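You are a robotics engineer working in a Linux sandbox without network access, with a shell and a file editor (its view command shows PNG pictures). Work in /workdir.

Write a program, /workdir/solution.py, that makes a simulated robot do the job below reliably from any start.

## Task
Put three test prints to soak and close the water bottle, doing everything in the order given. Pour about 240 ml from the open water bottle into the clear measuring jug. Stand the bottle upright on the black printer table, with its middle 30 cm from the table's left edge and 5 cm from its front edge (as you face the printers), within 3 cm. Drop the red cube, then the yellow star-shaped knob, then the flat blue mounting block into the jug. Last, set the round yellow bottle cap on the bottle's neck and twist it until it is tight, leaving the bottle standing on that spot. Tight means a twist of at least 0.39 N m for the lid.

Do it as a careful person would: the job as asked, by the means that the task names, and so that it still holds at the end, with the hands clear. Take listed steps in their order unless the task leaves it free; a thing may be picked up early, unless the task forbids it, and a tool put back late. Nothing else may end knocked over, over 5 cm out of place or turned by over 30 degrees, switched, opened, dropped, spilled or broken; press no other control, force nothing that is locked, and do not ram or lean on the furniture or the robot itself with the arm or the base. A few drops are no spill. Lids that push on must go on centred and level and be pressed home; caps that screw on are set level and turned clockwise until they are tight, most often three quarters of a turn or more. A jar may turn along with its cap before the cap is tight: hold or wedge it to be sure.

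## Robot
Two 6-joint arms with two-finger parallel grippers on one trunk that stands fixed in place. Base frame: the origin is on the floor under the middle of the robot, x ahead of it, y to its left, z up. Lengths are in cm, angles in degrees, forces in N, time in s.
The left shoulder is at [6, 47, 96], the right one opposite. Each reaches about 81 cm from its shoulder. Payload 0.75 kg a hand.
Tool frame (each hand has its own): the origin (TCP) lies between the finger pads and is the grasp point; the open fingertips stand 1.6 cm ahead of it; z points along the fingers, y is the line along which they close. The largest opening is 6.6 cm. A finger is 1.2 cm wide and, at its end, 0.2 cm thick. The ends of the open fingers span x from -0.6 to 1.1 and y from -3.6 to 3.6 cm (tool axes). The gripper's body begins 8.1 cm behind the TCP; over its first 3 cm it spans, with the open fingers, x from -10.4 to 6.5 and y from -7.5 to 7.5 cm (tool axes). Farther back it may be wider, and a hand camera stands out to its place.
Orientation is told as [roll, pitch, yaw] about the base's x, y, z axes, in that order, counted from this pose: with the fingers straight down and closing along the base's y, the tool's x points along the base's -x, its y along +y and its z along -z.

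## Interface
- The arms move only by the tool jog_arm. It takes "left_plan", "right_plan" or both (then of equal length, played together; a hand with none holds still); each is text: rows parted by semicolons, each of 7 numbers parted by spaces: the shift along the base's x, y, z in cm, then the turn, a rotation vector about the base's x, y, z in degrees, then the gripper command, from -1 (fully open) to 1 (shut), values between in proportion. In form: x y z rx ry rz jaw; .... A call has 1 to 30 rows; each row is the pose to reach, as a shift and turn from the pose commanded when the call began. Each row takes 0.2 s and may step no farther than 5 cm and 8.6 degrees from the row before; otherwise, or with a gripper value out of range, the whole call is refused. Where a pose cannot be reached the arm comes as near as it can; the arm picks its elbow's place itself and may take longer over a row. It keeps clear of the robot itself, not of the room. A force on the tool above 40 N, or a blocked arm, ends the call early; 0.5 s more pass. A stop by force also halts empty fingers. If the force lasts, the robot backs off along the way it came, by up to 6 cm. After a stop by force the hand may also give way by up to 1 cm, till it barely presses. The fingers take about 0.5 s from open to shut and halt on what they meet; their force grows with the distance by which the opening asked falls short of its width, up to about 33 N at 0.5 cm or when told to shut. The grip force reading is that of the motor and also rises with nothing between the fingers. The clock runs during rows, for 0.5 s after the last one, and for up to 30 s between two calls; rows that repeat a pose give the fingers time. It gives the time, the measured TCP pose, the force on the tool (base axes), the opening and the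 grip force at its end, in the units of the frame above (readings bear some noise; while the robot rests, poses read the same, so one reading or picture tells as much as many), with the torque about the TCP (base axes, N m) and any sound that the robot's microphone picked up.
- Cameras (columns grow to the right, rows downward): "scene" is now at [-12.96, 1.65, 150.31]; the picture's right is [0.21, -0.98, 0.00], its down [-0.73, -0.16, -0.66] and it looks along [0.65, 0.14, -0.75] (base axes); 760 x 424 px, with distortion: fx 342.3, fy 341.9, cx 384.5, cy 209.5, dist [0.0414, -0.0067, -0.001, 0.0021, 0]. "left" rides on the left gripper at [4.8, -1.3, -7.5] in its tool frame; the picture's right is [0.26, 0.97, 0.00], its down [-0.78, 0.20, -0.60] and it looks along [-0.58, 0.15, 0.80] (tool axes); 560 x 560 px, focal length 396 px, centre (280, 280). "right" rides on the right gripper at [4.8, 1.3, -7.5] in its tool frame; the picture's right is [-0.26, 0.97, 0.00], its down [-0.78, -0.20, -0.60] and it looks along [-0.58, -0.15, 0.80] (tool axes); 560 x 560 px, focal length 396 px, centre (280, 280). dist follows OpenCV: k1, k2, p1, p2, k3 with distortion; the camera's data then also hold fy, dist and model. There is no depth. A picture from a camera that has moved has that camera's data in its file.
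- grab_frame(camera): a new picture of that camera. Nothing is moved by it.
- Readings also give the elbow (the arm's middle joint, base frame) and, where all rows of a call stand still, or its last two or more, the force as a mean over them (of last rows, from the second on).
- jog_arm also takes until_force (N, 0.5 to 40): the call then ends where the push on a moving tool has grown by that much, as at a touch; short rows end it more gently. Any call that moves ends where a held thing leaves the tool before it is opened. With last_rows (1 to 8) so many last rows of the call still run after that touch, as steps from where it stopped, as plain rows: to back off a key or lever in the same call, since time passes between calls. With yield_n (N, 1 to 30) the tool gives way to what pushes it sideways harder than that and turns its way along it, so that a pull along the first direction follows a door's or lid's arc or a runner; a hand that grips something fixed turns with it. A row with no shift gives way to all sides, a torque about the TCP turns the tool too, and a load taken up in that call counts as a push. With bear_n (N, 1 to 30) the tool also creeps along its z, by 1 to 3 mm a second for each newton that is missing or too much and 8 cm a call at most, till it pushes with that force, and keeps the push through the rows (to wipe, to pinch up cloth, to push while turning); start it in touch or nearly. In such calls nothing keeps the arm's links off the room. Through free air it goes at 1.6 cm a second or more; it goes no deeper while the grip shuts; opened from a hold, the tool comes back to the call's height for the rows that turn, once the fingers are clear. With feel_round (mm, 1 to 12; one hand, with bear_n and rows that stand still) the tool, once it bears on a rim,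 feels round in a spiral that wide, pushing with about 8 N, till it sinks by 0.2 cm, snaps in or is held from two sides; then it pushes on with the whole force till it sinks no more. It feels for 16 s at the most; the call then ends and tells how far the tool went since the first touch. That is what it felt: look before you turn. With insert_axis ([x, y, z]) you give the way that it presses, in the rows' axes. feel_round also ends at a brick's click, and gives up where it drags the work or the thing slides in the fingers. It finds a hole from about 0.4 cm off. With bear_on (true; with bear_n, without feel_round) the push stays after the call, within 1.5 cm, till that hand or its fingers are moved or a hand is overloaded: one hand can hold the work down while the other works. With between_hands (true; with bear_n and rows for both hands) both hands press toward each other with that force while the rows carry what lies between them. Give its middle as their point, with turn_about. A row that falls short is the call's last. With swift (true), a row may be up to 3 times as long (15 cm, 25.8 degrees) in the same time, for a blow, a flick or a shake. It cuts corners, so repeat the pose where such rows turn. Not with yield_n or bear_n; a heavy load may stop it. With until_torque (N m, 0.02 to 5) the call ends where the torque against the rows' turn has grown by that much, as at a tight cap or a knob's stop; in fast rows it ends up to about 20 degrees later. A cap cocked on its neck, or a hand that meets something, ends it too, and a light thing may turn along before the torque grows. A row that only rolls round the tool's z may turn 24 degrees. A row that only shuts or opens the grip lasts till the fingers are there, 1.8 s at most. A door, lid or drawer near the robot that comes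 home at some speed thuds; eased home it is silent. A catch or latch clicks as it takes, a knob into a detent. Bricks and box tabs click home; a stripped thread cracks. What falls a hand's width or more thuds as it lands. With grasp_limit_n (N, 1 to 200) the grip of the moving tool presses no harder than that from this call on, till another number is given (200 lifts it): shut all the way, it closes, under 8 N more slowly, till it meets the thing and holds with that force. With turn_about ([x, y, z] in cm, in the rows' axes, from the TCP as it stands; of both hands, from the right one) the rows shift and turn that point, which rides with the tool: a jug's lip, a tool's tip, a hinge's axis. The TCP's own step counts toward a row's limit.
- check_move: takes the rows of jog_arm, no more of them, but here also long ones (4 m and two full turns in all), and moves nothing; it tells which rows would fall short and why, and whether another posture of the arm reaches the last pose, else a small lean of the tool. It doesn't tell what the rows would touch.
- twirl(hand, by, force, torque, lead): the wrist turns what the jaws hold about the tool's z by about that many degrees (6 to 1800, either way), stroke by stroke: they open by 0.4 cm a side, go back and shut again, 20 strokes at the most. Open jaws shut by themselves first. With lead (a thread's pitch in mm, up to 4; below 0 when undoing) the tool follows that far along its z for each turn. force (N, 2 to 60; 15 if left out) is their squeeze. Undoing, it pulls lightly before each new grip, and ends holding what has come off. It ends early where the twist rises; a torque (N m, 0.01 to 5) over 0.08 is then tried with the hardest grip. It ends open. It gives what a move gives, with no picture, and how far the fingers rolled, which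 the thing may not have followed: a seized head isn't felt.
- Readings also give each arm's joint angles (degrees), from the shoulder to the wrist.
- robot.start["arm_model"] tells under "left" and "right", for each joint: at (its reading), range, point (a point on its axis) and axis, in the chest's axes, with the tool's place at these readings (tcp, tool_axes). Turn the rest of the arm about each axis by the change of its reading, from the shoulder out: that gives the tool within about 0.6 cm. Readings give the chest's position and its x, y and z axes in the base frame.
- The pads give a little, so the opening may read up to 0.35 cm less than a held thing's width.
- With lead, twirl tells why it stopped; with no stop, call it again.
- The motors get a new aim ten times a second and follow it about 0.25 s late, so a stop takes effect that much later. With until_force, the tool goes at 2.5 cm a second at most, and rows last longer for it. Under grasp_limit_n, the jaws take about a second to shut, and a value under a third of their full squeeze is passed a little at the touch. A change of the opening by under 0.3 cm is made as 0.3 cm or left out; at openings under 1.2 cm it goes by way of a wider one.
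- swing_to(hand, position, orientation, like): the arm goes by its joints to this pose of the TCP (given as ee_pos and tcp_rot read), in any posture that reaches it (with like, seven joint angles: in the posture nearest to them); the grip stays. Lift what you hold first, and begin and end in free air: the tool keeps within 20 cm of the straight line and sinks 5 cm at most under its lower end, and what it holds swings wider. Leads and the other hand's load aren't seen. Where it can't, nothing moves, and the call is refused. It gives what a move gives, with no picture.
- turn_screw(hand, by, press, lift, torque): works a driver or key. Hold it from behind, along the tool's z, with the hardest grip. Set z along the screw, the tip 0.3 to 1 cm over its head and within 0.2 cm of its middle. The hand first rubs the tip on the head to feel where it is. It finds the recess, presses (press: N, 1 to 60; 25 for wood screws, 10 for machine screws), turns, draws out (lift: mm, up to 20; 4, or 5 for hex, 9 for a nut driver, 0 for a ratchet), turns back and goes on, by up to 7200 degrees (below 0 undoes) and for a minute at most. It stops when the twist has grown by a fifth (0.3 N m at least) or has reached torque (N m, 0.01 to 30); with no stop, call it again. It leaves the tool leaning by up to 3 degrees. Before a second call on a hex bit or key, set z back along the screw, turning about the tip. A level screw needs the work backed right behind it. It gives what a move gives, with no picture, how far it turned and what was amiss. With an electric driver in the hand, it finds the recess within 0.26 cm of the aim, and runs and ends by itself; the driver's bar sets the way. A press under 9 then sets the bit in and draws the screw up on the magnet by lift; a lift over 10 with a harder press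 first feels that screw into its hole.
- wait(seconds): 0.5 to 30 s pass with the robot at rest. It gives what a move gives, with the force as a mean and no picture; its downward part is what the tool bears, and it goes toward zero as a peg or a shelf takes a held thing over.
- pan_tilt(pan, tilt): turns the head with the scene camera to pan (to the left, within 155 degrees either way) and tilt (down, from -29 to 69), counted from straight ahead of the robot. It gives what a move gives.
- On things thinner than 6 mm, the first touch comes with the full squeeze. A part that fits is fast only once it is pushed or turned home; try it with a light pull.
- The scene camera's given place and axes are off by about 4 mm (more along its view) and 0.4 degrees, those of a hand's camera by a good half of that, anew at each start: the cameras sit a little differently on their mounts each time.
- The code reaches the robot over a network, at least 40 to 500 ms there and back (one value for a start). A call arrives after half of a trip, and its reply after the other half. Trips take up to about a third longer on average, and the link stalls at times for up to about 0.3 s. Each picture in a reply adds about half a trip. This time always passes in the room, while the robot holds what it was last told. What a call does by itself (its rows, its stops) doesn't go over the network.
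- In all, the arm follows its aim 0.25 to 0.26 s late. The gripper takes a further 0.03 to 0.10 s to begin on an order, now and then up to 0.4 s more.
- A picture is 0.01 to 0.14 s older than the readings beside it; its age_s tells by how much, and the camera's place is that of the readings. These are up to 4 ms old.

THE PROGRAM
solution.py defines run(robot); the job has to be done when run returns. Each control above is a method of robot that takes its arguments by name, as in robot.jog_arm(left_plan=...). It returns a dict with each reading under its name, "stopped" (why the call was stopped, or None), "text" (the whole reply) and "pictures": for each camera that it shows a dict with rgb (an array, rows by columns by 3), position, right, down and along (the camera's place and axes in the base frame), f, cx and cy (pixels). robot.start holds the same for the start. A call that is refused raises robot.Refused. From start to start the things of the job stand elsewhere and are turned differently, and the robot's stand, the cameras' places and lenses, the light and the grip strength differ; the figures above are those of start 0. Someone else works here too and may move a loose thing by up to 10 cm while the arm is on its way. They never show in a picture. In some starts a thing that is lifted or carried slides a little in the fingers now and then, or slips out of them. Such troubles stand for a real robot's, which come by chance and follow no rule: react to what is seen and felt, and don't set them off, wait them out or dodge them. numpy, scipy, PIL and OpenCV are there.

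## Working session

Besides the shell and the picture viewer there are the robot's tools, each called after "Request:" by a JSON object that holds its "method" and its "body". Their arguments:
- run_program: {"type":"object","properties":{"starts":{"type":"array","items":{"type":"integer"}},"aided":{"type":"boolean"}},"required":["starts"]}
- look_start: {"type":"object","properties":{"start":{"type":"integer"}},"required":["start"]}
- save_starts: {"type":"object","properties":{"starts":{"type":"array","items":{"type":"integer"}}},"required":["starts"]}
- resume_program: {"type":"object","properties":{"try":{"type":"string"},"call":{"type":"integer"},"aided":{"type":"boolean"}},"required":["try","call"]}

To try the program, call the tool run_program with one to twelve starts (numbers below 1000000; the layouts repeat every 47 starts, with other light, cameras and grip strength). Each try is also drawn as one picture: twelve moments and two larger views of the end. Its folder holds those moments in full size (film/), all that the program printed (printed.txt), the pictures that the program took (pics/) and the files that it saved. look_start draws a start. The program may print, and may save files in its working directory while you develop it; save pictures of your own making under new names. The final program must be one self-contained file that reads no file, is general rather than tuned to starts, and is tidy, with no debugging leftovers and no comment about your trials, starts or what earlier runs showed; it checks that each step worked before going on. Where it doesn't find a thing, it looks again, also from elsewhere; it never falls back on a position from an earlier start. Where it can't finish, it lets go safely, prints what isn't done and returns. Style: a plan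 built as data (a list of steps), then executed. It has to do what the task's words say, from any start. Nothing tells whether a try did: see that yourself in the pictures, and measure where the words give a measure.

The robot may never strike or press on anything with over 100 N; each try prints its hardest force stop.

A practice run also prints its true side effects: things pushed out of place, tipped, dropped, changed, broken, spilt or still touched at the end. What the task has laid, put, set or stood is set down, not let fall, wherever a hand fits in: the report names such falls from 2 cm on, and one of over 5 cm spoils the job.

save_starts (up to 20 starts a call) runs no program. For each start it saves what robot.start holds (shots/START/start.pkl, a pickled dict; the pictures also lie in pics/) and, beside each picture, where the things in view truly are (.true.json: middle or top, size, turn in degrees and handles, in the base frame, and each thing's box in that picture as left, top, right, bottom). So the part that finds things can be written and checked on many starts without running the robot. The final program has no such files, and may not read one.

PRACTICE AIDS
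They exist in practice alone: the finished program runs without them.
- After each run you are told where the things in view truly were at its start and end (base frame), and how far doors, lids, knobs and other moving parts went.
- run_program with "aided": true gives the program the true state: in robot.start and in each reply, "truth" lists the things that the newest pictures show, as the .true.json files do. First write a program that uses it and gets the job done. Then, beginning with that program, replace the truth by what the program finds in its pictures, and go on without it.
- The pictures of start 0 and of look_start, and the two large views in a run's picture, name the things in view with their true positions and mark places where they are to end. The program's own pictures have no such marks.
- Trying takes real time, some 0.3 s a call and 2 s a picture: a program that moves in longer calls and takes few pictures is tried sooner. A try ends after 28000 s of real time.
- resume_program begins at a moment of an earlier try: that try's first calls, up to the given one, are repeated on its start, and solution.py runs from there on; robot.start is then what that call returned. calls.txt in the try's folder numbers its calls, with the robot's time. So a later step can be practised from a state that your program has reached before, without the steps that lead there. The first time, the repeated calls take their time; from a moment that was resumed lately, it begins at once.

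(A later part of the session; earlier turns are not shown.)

Request:
{"method": "run_program", "body": {"starts": [47,57,58,67,71,92,56,81], "aided": true}}

```text
start 47: the program ran to its end; ended at 523 s after 296 calls; force stops 0; side effects: scrap was pushed out of place; picture: runs/040_start47/film.png
truly, at the start (base frame, cm): water bottle middle [40.0, -2.0, 86.6], turned -90.0 degrees; measuring jug middle [37.3, 12.2, 83.2], turned 34.0 degrees; printer table top [40.0, 3.0, 76.0], turned -90.0 degrees; printed cube middle [36.0, 2.5, 77.5], turned -90.0 degrees; printed knob middle [43.6, -10.3, 77.3], turned -49.0 degrees; printed mount middle [44.0, -18.0, 77.0], turned -90.0 degrees; lid middle [33.0, -4.0, 76.6], turned -90.0 degrees; printed bracket middle [35.1, -18.8, 77.0], turned 2.0 degrees; blue mount brass insert middle [44.0, -18.0, 78.3], slid to -0.0 (shut 0.0, open 0.6); belt tension knob middle [48.7, 1.0, 81.6], turned to 150.0 degrees (shut 0.0, open 180.0); printed fan cover middle [39.3, -26.3, 77.3], turned -85.0 degrees; filament scrap middle [47.7, -19.1, 76.2], turned -70.0 degrees; data cable middle [51.8, 2.2, 78.5]; filament scrap middle [52.8, -2.0, 76.3], turned -20.0 degrees
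truly, at the end (base frame, cm): water bottle middle [34.6, -11.3, 86.6], turned -92.0 degrees; measuring jug middle [37.3, 12.2, 83.2], turned 34.0 degrees; printer table top [40.0, 3.0, 76.0], turned -90.0 degrees; printed cube middle [38.6, 10.3, 80.3], turned -43.0 degrees; printed knob middle [34.9, 9.3, 80.3], turned -73.0 degrees; printed mount middle [35.4, 13.1, 80.1], turned -125.0 degrees; lid middle [34.6, -11.3, 97.0], turned 166.0 degrees; large printer print key middle [32.9, -46.0, 81.1], slid to -0.0 (shut 0.0, open 0.2); large printer heat key middle [32.9, -48.3, 81.1], slid to -0.0 (shut 0.0, open 0.2); large printer park key middle [32.9, -50.5, 81.1], slid to -0.0 (shut 0.0, open 0.2); printed fan cover middle [39.3, -26.3, 77.3], turned -85.0 degrees; printed bracket middle [35.1, -18.8, 77.0], turned 2.0 degrees
truly, parts that move: blue mount brass insert slides from 0 (shut) to 6 (open) mm: -0 at the start, -0 to -0 on the way, 0 at the end; belt tension knob turns from 0 (shut) to 180 (open) degrees: 150 at the start, 150 to 150 on the way, 150 at the end; large printer print key slides from 0 (shut) to 2 (open) mm: -0 at the start, -0 to -0 on the way, -0 at the end; camera light button slides from 0 (shut) to 2 (open) mm: -0 at the start, -0 to -0 on the way, -0 at the end; small printer park key slides from 0 (shut) to 2 (open) mm: -0 at the start, -0 to -0 on the way, -0 at the end; small printer heat key slides from 0 (shut) to 2 (open) mm: -0 at the start, -0 to -0 on the way, -0 at the end; small printer print key slides from 0 (shut) to 2 (open) mm: -0 at the start, -0 to -0 on the way, -0 at the end; small printer bed slides from 0 (shut) to 190 (open) mm: 0 at the start, 0 to 0 on the way, 0 at the end

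start 57: the program ran to its end; ended at 525 s after 312 calls; force stops 0; side effects: none; picture: runs/040_start57/film.png
truly, at the start (base frame, cm): water bottle middle [37.8, -6.6, 86.6], turned 176.0 degrees; measuring jug middle [32.0, 8.4, 83.2], turned -31.0 degrees; printer table top [35.0, -2.0, 76.0], turned -90.0 degrees; printed cube middle [31.0, -2.5, 77.5], turned -90.0 degrees; printed knob middle [38.4, -15.4, 77.3], turned 72.0 degrees; printed mount middle [39.0, -23.0, 77.0], turned -90.0 degrees; blue mount brass insert middle [39.0, -23.0, 78.3], slid to -0.0 (shut 0.0, open 0.6); printed bracket middle [30.1, -23.8, 77.0], turned 2.0 degrees; belt tension knob middle [43.7, -4.0, 81.6], turned to 150.0 degrees (shut 0.0, open 180.0); lid middle [28.0, -9.0, 76.6], turned -90.0 degrees; printed fan cover middle [34.3, -31.3, 77.3], turned -85.0 degrees; filament scrap middle [42.7, -24.1, 76.2], turned -70.0 degrees; data cable middle [46.8, -2.8, 78.5]; small printer print key middle [52.5, -24.7, 79.6], slid to -0.0 (shut 0.0, open 0.2); small printer heat key middle [52.4, -26.8, 79.6], slid to -0.0 (shut 0.0, open 0.2); filament tube middle [68.8, 3.5, 109.6]
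truly, at the end (base frame, cm): water bottle middle [29.9, -15.8, 86.6], turned -143.0 degrees; measuring jug middle [32.0, 8.4, 83.2], turned -31.0 degrees; printer table top [35.0, -2.0, 76.0], turned -90.0 degrees; printed cube middle [29.5, 6.8, 80.3], turned -158.0 degrees; printed knob middle [28.6, 10.9, 80.6], turned 42.0 degrees; printed mount middle [33.2, 9.7, 79.5], turned -81.0 degrees; lid middle [29.9, -15.8, 97.0], turned -180.0 degrees; large printer print key middle [27.9, -51.0, 81.1], slid to -0.0 (shut 0.0, open 0.2); printed fan cover middle [34.3, -31.3, 77.3], turned -85.0 degrees; printed bracket middle [30.1, -23.8, 77.0], turned 2.0 degrees; filament scrap middle [42.7, -24.1, 76.2], turned -70.0 degrees
truly, parts that move: blue mount brass insert slides from 0 (shut) to 6 (open) mm: -0 at the start, -0 to -0 on the way, 0 at the end; belt tension knob turns from 0 (shut) to 180 (open) degrees: 150 at the start, 150 to 150 on the way, 150 at the end; small printer print key slides from 0 (shut) to 2 (open) mm: -0 at the start, -0 to -0 on the way, -0 at the end; small printer heat key slides from 0 (shut) to 2 (open) mm: -0 at the start, -0 to -0 on the way, -0 at the end; small printer park key slides from 0 (shut) to 2 (open) mm: -0 at the start, -0 to -0 on the way, -0 at the end; large printer print key slides from 0 (shut) to 2 (open) mm: -0 at the start, -0 to -0 on the way, -0 at the end; small printer gantry slides from -16 (shut) to 200 (open) mm: -0 at the start, -0 to -0 on the way, -0 at the end; near spool dryer lid turns from 0 (shut) to 98 (open) degrees: -0 at the start, -0 to -0 on the way, -0 at the end

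start 58: the program ran to its end; ended at 607 s after 362 calls; force stops 0; side effects: none; picture: runs/040_start58/film.png
truly, at the start (base frame, cm): water bottle middle [35.0, 3.0, 86.6], turned -90.0 degrees; measuring jug middle [33.4, 19.6, 83.2], turned 165.0 degrees; printer table top [35.0, 8.0, 76.0], turned -90.0 degrees; printed cube middle [31.0, 7.5, 77.5], turned -90.0 degrees; printed knob middle [37.8, -5.4, 77.3], turned -52.0 degrees; printed mount middle [39.0, -13.0, 77.0], turned -90.0 degrees; printed bracket middle [30.1, -13.8, 77.0], turned 2.0 degrees; belt tension knob middle [43.7, 6.0, 81.6], turned to 150.0 degrees (shut 0.0, open 180.0); blue mount brass insert middle [39.0, -13.0, 78.3], slid to -0.0 (shut 0.0, open 0.6); lid middle [28.0, 1.0, 76.6], turned -90.0 degrees; printed fan cover middle [34.3, -21.3, 77.3], turned -85.0 degrees; filament scrap middle [42.7, -14.1, 76.2], turned -70.0 degrees; data cable middle [46.8, 7.2, 78.5]; small printer print key middle [52.5, -14.7, 79.6], slid to -0.0 (shut 0.0, open 0.2); small printer heat key middle [52.4, -16.8, 79.6], slid to -0.0 (shut 0.0, open 0.2); small printer park key middle [52.3, -18.9, 79.6], slid to -0.0 (shut 0.0, open 0.2)
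truly, at the end (base frame, cm): water bottle middle [29.8, -6.2, 86.6], turned -90.0 degrees; measuring jug middle [33.4, 19.6, 83.2], turned 165.0 degrees; printer table top [35.0, 8.0, 76.0], turned -90.0 degrees; printed cube middle [34.2, 16.3, 80.3], turned 1.0 degrees; printed knob middle [35.8, 22.0, 79.2], turned -7.0 degrees; printed mount middle [33.3, 20.1, 79.9], turned -81.0 degrees; large printer print key middle [27.9, -41.0, 81.1], slid to -0.0 (shut 0.0, open 0.2); lid middle [29.8, -6.2, 97.0], turned 129.0 degrees; blue mount brass insert middle [32.7, 19.7, 80.9], slid to 0.0 (shut 0.0, open 0.6); printed fan cover middle [34.3, -21.3, 77.3], turned -85.0 degrees; head cable middle [60.2, -46.3, 103.5]; filament tube middle [61.1, -43.9, 104.9]; filament tube middle [61.3, -43.9, 105.3]; filament tube middle [61.3, -44.0, 104.6]; large build plate middle [47.2, -55.6, 85.4], turned -90.0 degrees; printed bracket middle [30.1, -13.8, 77.0], turned 2.0 degrees
truly, parts that move: belt tension knob turns from 0 (shut) to 180 (open) degrees: 150 at the start, 150 to 150 on the way, 150 at the end; blue mount brass insert slides from 0 (shut) to 6 (open) mm: -0 at the start, -0 to -0 on the way, 0 at the end; small printer print key slides from 0 (shut) to 2 (open) mm: -0 at the start, -0 to -0 on the way, -0 at the end; small printer heat key slides from 0 (shut) to 2 (open) mm: -0 at the start, -0 to -0 on the way, -0 at the end; small printer park key slides from 0 (shut) to 2 (open) mm: -0 at the start, -0 to -0 on the way, -0 at the end; large printer print key slides from 0 (shut) to 2 (open) mm: -0 at the start, -0 to -0 on the way, -0 at the end; large printer heat key slides from 0 (shut) to 2 (open) mm: -0 at the start, -0 to -0 on the way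, -0 at the end; large printer park key slides from 0 (shut) to 2 (open) mm: -0 at the start, -0 to -0 on the way, -0 at the end

start 67: the program ran to its end; ended at 541 s after 307 calls; force stops 0; side effects: none; picture: runs/040_start67/film.png
truly, at the start (base frame, cm): water bottle middle [45.0, 3.0, 86.6], turned -90.0 degrees; measuring jug middle [41.5, 19.3, 83.2], turned 15.0 degrees; printer table top [45.0, 8.0, 76.0], turned -90.0 degrees; printed cube middle [41.0, 7.5, 77.5], turned -90.0 degrees; printed knob middle [48.0, -4.7, 77.3], turned 56.0 degrees; printed mount middle [49.0, -13.0, 77.0], turned -90.0 degrees; printed bracket middle [40.1, -13.8, 77.0], turned 2.0 degrees; lid middle [38.0, 1.0, 76.6], turned -90.0 degrees; blue mount brass insert middle [49.0, -13.0, 78.3], slid to -0.0 (shut 0.0, open 0.6); printed fan cover middle [44.3, -21.3, 77.3], turned -85.0 degrees; belt tension knob middle [53.7, 6.0, 81.6], turned to 150.0 degrees (shut 0.0, open 180.0); filament scrap middle [52.7, -14.1, 76.2], turned -70.0 degrees; data cable middle [56.8, 7.2, 78.5]
truly, at the end (base frame, cm): water bottle middle [38.9, -5.9, 86.6], turned -91.0 degrees; measuring jug middle [41.5, 19.3, 83.2], turned 15.0 degrees; printer table top [45.0, 8.0, 76.0], turned -90.0 degrees; printed cube middle [39.9, 16.4, 80.5], turned -45.0 degrees; printed knob middle [37.6, 19.7, 80.7], turned -4.0 degrees; printed mount middle [42.2, 19.7, 79.2], turned -66.0 degrees; large printer print key middle [37.9, -41.0, 81.1], slid to -0.0 (shut 0.0, open 0.2); large printer heat key middle [37.9, -43.3, 81.1], slid to -0.0 (shut 0.0, open 0.2); large printer park key middle [37.9, -45.5, 81.1], slid to -0.0 (shut 0.0, open 0.2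); lid middle [38.9, -5.9, 97.0], turned -165.0 degrees
truly, parts that move: blue mount brass insert slides from 0 (shut) to 6 (open) mm: -0 at the start, -0 to -0 on the way, 0 at the end; belt tension knob turns from 0 (shut) to 180 (open) degrees: 150 at the start, 150 to 150 on the way, 150 at the end; large printer print key slides from 0 (shut) to 2 (open) mm: -0 at the start, -0 to -0 on the way, -0 at the end; small printer print key slides from 0 (shut) to 2 (open) mm: -0 at the start, -0 to -0 on the way, -0 at the end; small printer heat key slides from 0 (shut) to 2 (open) mm: -0 at the start, -0 to -0 on the way, -0 at the end; camera light button slides from 0 (shut) to 2 (open) mm: -0 at the start, -0 to -0 on the way, -0 at the end; small printer park key slides from 0 (shut) to 2 (open) mm: -0 at the start, -0 to -0 on the way, -0 at the end; small printer bed slides from 0 (shut) to 190 (open) mm: 0 at the start, 0 to 0 on the way, 0 at the end

start 71: the program ran to its end; ended at 531 s after 309 calls; force stops 0; side effects: none; picture: runs/040_start71/film.png
truly, at the start (base frame, cm): water bottle middle [40.0, -7.0, 86.6], turned -90.0 degrees; measuring jug middle [36.6, 7.4, 83.2], turned 13.0 degrees; printer table top [40.0, -2.0, 76.0], turned -90.0 degrees; printed cube middle [36.0, -2.5, 77.5], turned -90.0 degrees; printed knob middle [43.3, -16.2, 77.3], turned -102.0 degrees; printed mount middle [44.0, -23.0, 77.0], turned -90.0 degrees; belt tension knob middle [48.7, -4.0, 81.6], turned to 150.0 degrees (shut 0.0, open 180.0); printed bracket middle [35.1, -23.8, 77.0], turned 2.0 degrees; lid middle [33.0, -9.0, 76.6], turned -90.0 degrees; blue mount brass insert middle [44.0, -23.0, 78.3], slid to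 -0.0 (shut 0.0, open 0.6); printed fan cover middle [39.3, -31.3, 77.3], turned -85.0 degrees; data cable middle [51.8, -2.8, 78.5]; filament scrap middle [47.7, -24.1, 76.2], turned -70.0 degrees; large printer print key middle [32.9, -51.0, 81.1], slid to -0.0 (shut 0.0, open 0.2)
truly, at the end (base frame, cm): water bottle middle [34.8, -16.3, 86.6], turned -96.0 degrees; measuring jug middle [36.6, 7.4, 83.2], turned 13.0 degrees; printer table top [40.0, -2.0, 76.0], turned -90.0 degrees; printed cube middle [33.4, 4.6, 80.4], turned -126.0 degrees; printed knob middle [37.6, 5.0, 79.4], turned 52.0 degrees; printed mount middle [34.4, 8.6, 80.2], turned -38.0 degrees; lid middle [34.8, -16.3, 97.0], turned 159.0 degrees; large printer print key middle [32.9, -51.0, 81.1], slid to -0.0 (shut 0.0, open 0.2); large printer heat key middle [32.9, -53.3, 81.1], slid to -0.0 (shut 0.0, open 0.2); large printer park key middle [32.9, -55.5, 81.1], slid to -0.0 (shut 0.0, open 0.2); printed fan cover middle [39.3, -31.3, 77.3], turned -85.0 degrees; printed bracket middle [35.1, -23.8, 77.0], turned 2.0 degrees
truly, parts that move: belt tension knob turns from 0 (shut) to 180 (open) degrees: 150 at the start, 150 to 150 on the way, 150 at the end; blue mount brass insert slides from 0 (shut) to 6 (open) mm: -0 at the start, -0 to -0 on the way, 0 at the end; large printer print key slides from 0 (shut) to 2 (open) mm: -0 at the start, -0 to -0 on the way, -0 at the end; near spool dryer lid turns from 0 (shut) to 98 (open) degrees: -0 at the start, -0 to -0 on the way, -0 at the end; small printer park key slides from 0 (shut) to 2 (open) mm: -0 at the start, -0 to -0 on the way, -0 at the end; small printer heat key slides from 0 (shut) to 2 (open) mm: -0 at the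 start, -0 to -0 on the way, -0 at the end; camera light button slides from 0 (shut) to 2 (open) mm: -0 at the start, -0 to -0 on the way, -0 at the end; small printer print key slides from 0 (shut) to 2 (open) mm: -0 at the start, -0 to -0 on the way, -0 at the end

start 92: the program ran to its end; ended at 568 s after 311 calls; force stops 0; side effects: none; picture: runs/040_start92/film.png
truly, at the start (base frame, cm): water bottle middle [40.0, -7.0, 86.6], turned -90.0 degrees; measuring jug middle [36.4, 9.0, 83.2], turned 21.0 degrees; printer table top [40.0, -2.0, 76.0], turned -90.0 degrees; printed cube middle [35.3, -0.6, 77.5], turned -108.0 degrees; printed knob middle [42.6, -14.1, 77.3], turned 92.0 degrees; printed mount middle [44.0, -23.0, 77.0], turned -90.0 degrees; printed bracket middle [35.1, -23.8, 77.0], turned 2.0 degrees; lid middle [33.0, -9.0, 76.6], turned -90.0 degrees; blue mount brass insert middle [44.0, -23.0, 78.3], slid to -0.0 (shut 0.0, open 0.6); printed fan cover middle [39.3, -31.3, 77.3], turned -85.0 degrees; belt tension knob middle [48.7, -4.0, 81.6], turned to 150.0 degrees (shut 0.0, open 180.0); filament scrap middle [47.7, -24.1, 76.2], turned -70.0 degrees; data cable middle [51.8, -2.8, 78.5]; small printer print key middle [57.5, -24.7, 79.6], slid to -0.0 (shut 0.0, open 0.2); small printer heat key middle [57.4, -26.8, 79.6], slid to -0.0 (shut 0.0, open 0.2); small printer park key middle [57.3, -28.9, 79.6], slid to -0.0 (shut 0.0, open 0.2)
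truly, at the end (base frame, cm): water bottle middle [35.0, -14.8, 86.6], turned -101.0 degrees; measuring jug middle [36.4, 9.0, 83.2], turned 21.0 degrees; printer table top [40.0, -2.0, 76.0], turned -90.0 degrees; printed cube middle [37.7, 7.1, 80.3], turned -123.0 degrees; printed knob middle [32.9, 9.9, 79.8], turned 60.0 degrees; printed mount middle [33.9, 7.0, 80.2], turned -120.0 degrees; lid middle [35.0, -14.8, 97.0], turned 151.0 degrees; large printer print key middle [32.9, -51.0, 81.1], slid to -0.0 (shut 0.0, open 0.2); large printer heat key middle [32.9, -53.3, 81.1], slid to -0.0 (shut 0.0, open 0.2); large printer park key middle [32.9, -55.5, 81.1], slid to -0.0 (shut 0.0, open 0.2); printed fan cover middle [39.3, -31.3, 77.3], turned -85.0 degrees; printed bracket middle [35.1, -23.8, 77.0], turned 2.0 degrees
truly, parts that move: blue mount brass insert slides from 0 (shut) to 6 (open) mm: -0 at the start, -0 to -0 on the way, 0 at the end; belt tension knob turns from 0 (shut) to 180 (open) degrees: 150 at the start, 150 to 150 on the way, 150 at the end; small printer print key slides from 0 (shut) to 2 (open) mm: -0 at the start, -0 to -0 on the way, -0 at the end; small printer heat key slides from 0 (shut) to 2 (open) mm: -0 at the start, -0 to -0 on the way, -0 at the end; small printer park key slides from 0 (shut) to 2 (open) mm: -0 at the start, -0 to -0 on the way, -0 at the end; large printer print key slides from 0 (shut) to 2 (open) mm: -0 at the start, -0 to -0 on the way, -0 at the end; large printer park key slides from 0 (shut) to 2 (open) mm: -0 at the start, -0 to -0 on the way, -0 at the end; near spool dryer lid turns from 0 (shut) to 98 (open) degrees: -0 at the start, -0 to -0 on the way, -0 at the end

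start 56: the program ran to its end; ended at 837 s after 461 calls; force stops 1, the hardest at 40 N; side effects: scrap was pushed out of place; picture: runs/040_start56/film.png
truly, at the start (base frame, cm): water bottle middle [36.9, 5.1, 86.6], turned 150.0 degrees; measuring jug middle [32.2, 18.1, 83.2], turned 48.0 degrees; printer table top [35.0, 8.0, 76.0], turned -90.0 degrees; printed cube middle [26.8, 8.0, 77.5], turned -135.0 degrees; printed knob middle [39.7, -5.1, 77.3], turned -113.0 degrees; printed mount middle [39.0, -13.0, 77.0], turned -90.0 degrees; belt tension knob middle [43.7, 6.0, 81.6], turned to 150.0 degrees (shut 0.0, open 180.0); lid middle [28.0, 1.0, 76.6], turned -90.0 degrees; printed bracket middle [30.1, -13.8, 77.0], turned 2.0 degrees; blue mount brass insert middle [39.0, -13.0, 78.3], slid to -0.0 (shut 0.0, open 0.6); printed fan cover middle [34.3, -21.3, 77.3], turned -85.0 degrees; data cable middle [46.8, 7.2, 78.5]; filament scrap middle [42.7, -14.1, 76.2], turned -70.0 degrees; small printer print key middle [52.5, -14.7, 79.6], slid to -0.0 (shut 0.0, open 0.2); small printer heat key middle [52.4, -16.8, 79.6], slid to -0.0 (shut 0.0, open 0.2); filament scrap middle [47.8, 3.1, 76.3], turned -20.0 degrees
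truly, at the end (base frame, cm): water bottle middle [30.2, -6.0, 86.6], turned 128.0 degrees; measuring jug middle [32.2, 18.1, 83.2], turned 48.0 degrees; printer table top [35.0, 8.0, 76.0], turned -90.0 degrees; printed cube middle [30.0, 14.5, 80.3], turned 24.0 degrees; printed knob middle [28.9, 18.3, 80.5], turned 129.0 degrees; printed mount middle [33.6, 17.6, 79.3], turned 102.0 degrees; large printer print key middle [27.9, -41.0, 81.1], slid to -0.0 (shut 0.0, open 0.2); lid middle [30.2, -6.0, 97.0], turned 157.0 degrees; blue mount brass insert middle [34.4, 18.0, 80.3], slid to 0.0 (shut 0.0, open 0.6); printed fan cover middle [34.3, -21.3, 77.3], turned -85.0 degrees; head cable middle [60.2, -46.3, 103.5]; filament tube middle [61.1, -43.9, 104.9]; filament tube middle [61.3, -43.9, 105.3]; filament tube middle [61.3, -44.0, 104.6]; large build plate middle [47.2, -55.6, 85.4], turned -90.0 degrees; printed bracket middle [30.1, -13.8, 77.0], turned 2.0 degrees
truly, parts that move: belt tension knob turns from 0 (shut) to 180 (open) degrees: 150 at the start, 150 to 150 on the way, 150 at the end; blue mount brass insert slides from 0 (shut) to 6 (open) mm: -0 at the start, -0 to -0 on the way, 0 at the end; small printer print key slides from 0 (shut) to 2 (open) mm: -0 at the start, -0 to -0 on the way, -0 at the end; small printer heat key slides from 0 (shut) to 2 (open) mm: -0 at the start, -0 to -0 on the way, -0 at the end; large printer print key slides from 0 (shut) to 2 (open) mm: -0 at the start, -0 to -0 on the way, -0 at the end; small printer head slides from -220 (shut) to 0 (open) mm: -0 at the start, -0 to -0 on the way, -0 at the end; large printer bed slides from 0 (shut) to 330 (open) mm: 0 at the start, 0 to 0 on the way, 0 at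 the end; camera light button slides from 0 (shut) to 2 (open) mm: -0 at the start, -0 to -0 on the way, -0 at the end

start 81: the program ran to its end; ended at 705 s after 389 calls; force stops 0; side effects: none; picture: runs/040_start81/film.png
truly, at the start (base frame, cm): water bottle middle [43.5, -0.4, 86.6], turned -72.0 degrees; measuring jug middle [36.8, 11.3, 83.2], turned 43.0 degrees; printer table top [40.0, 3.0, 76.0], turned -90.0 degrees; printed cube middle [32.1, 3.2, 77.5], turned -143.0 degrees; printed knob middle [45.6, -10.6, 77.3], turned -93.0 degrees; printed mount middle [44.0, -18.0, 77.0], turned -90.0 degrees; printed bracket middle [35.1, -18.8, 77.0], turned 2.0 degrees; blue mount brass insert middle [44.0, -18.0, 78.3], slid to -0.0 (shut 0.0, open 0.6); printed fan cover middle [39.3, -26.3, 77.3], turned -85.0 degrees; lid middle [33.0, -4.0, 76.6], turned -90.0 degrees; belt tension knob middle [48.7, 1.0, 81.6], turned to 150.0 degrees (shut 0.0, open 180.0); filament scrap middle [47.7, -19.1, 76.2], turned -70.0 degrees; small printer print key middle [57.5, -19.7, 79.6], slid to -0.0 (shut 0.0, open 0.2); small printer heat key middle [57.4, -21.8, 79.6], slid to -0.0 (shut 0.0, open 0.2); small printer park key middle [57.3, -23.9, 79.6], slid to -0.0 (shut 0.0, open 0.2)
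truly, at the end (base frame, cm): water bottle middle [34.7, -11.1, 86.6], turned -95.0 degrees; measuring jug middle [37.8, 12.0, 83.2], turned 57.0 degrees; printer table top [40.0, 3.0, 76.0], turned -90.0 degrees; printed cube middle [35.0, 12.9, 80.3], turned -135.0 degrees; printed knob middle [39.0, 9.1, 79.4], turned -16.0 degrees; printed mount middle [36.9, 10.6, 79.9], turned 46.0 degrees; lid middle [34.7, -11.1, 97.0], turned -178.0 degrees; large printer print key middle [32.9, -46.0, 81.1], slid to -0.0 (shut 0.0, open 0.2); large printer heat key middle [32.9, -48.3, 81.1], slid to -0.0 (shut 0.0, open 0.2); large printer park key middle [32.9, -50.5, 81.1], slid to -0.0 (shut 0.0, open 0.2); printed fan cover middle [39.3, -26.3, 77.3], turned -85.0 degrees; printed bracket middle [35.1, -18.8, 77.0], turned 2.0 degrees
truly, parts that move: blue mount brass insert slides from 0 (shut) to 6 (open) mm: -0 at the start, -0 to -0 on the way, 0 at the end; belt tension knob turns from 0 (shut) to 180 (open) degrees: 150 at the start, 150 to 150 on the way, 150 at the end; small printer print key slides from 0 (shut) to 2 (open) mm: -0 at the start, -0 to -0 on the way, -0 at the end; small printer heat key slides from 0 (shut) to 2 (open) mm: -0 at the start, -0 to -0 on the way, -0 at the end; small printer park key slides from 0 (shut) to 2 (open) mm: -0 at the start, -0 to -0 on the way, -0 at the end; large printer print key slides from 0 (shut) to 2 (open) mm: -0 at the start, -0 to -0 on the way, -0 at the end; camera light button slides from 0 (shut) to 2 (open) mm: -0 at the start, -0 to -0 on the way, -0 at the end; small printer bed slides from 0 (shut) to 190 (open) mm: 0 at the start, 0 to 0 on the way, 0 at the end
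```

```bash
cd /workdir; ls; wc -l src/*; cat build.sh; ls runs | tail -20
```

```text
__pycache__
an.py
ba.py
build.sh
camerr.py
data.py
dev.py
e1.py
e10.py
e11.py
e12.py
e13.py
e14.py
e15.py
e16.py
e17.py
e18.py
e19.py
e2.py
e20.py
e21.py
e22.py
e23.py
e24.py
e25.py
e26.py
e27.py
e28.py
e29.py
e3.py
e30.py
e31.py
e32.py
e33.py
e34.py
e4.py
e5.py
e6.py
e7.py
e8.py
e9.py
ed.py
fit.py
lay.py
lib.py
m1.py
mock.py
mont.py
pics
recal.py
runs
shots
sol.py
solution.py
src
src_038
start0
sv.py
t1.py
t10.py
t11.py
t12.py
t13.py
t14.py
t15.py
t16.py
t17.py
t18.py
t19.py
t2.py
t20.py
t21.py
t22.py
t23.py
t24.py
t27.py
t3.py
t4.py
t5.py
t6.py
t7.py
t8.py
t9.py
tab.py
truecams.pkl
v
  141 src/a_geom.py
  205 src/b_view.py
  247 src/c_arm.py
  143 src/d_room.py
  181 src/e_find.py
   92 src/f_gauge.py
  164 src/g_job.py
  176 src/h_pour.py
  146 src/i_pick.py
  162 src/j_cap.py
   70 src/k_run.py
 1727 total
cd /workdir; python3 - <<'P'
import glob
open('sol.py','w').write('\n\n'.join(open(f).read() for f in sorted(glob.glob('src/*.py'))))
P
032_start6
033_start6
034_start6
035_start6
036_start6
037_start6
038_start17
038_start41
039_start17
039_start33
039_start37
039_start41
040_start47
040_start56
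040_start57
040_start58
040_start67
040_start71
040_start81
040_start92
```

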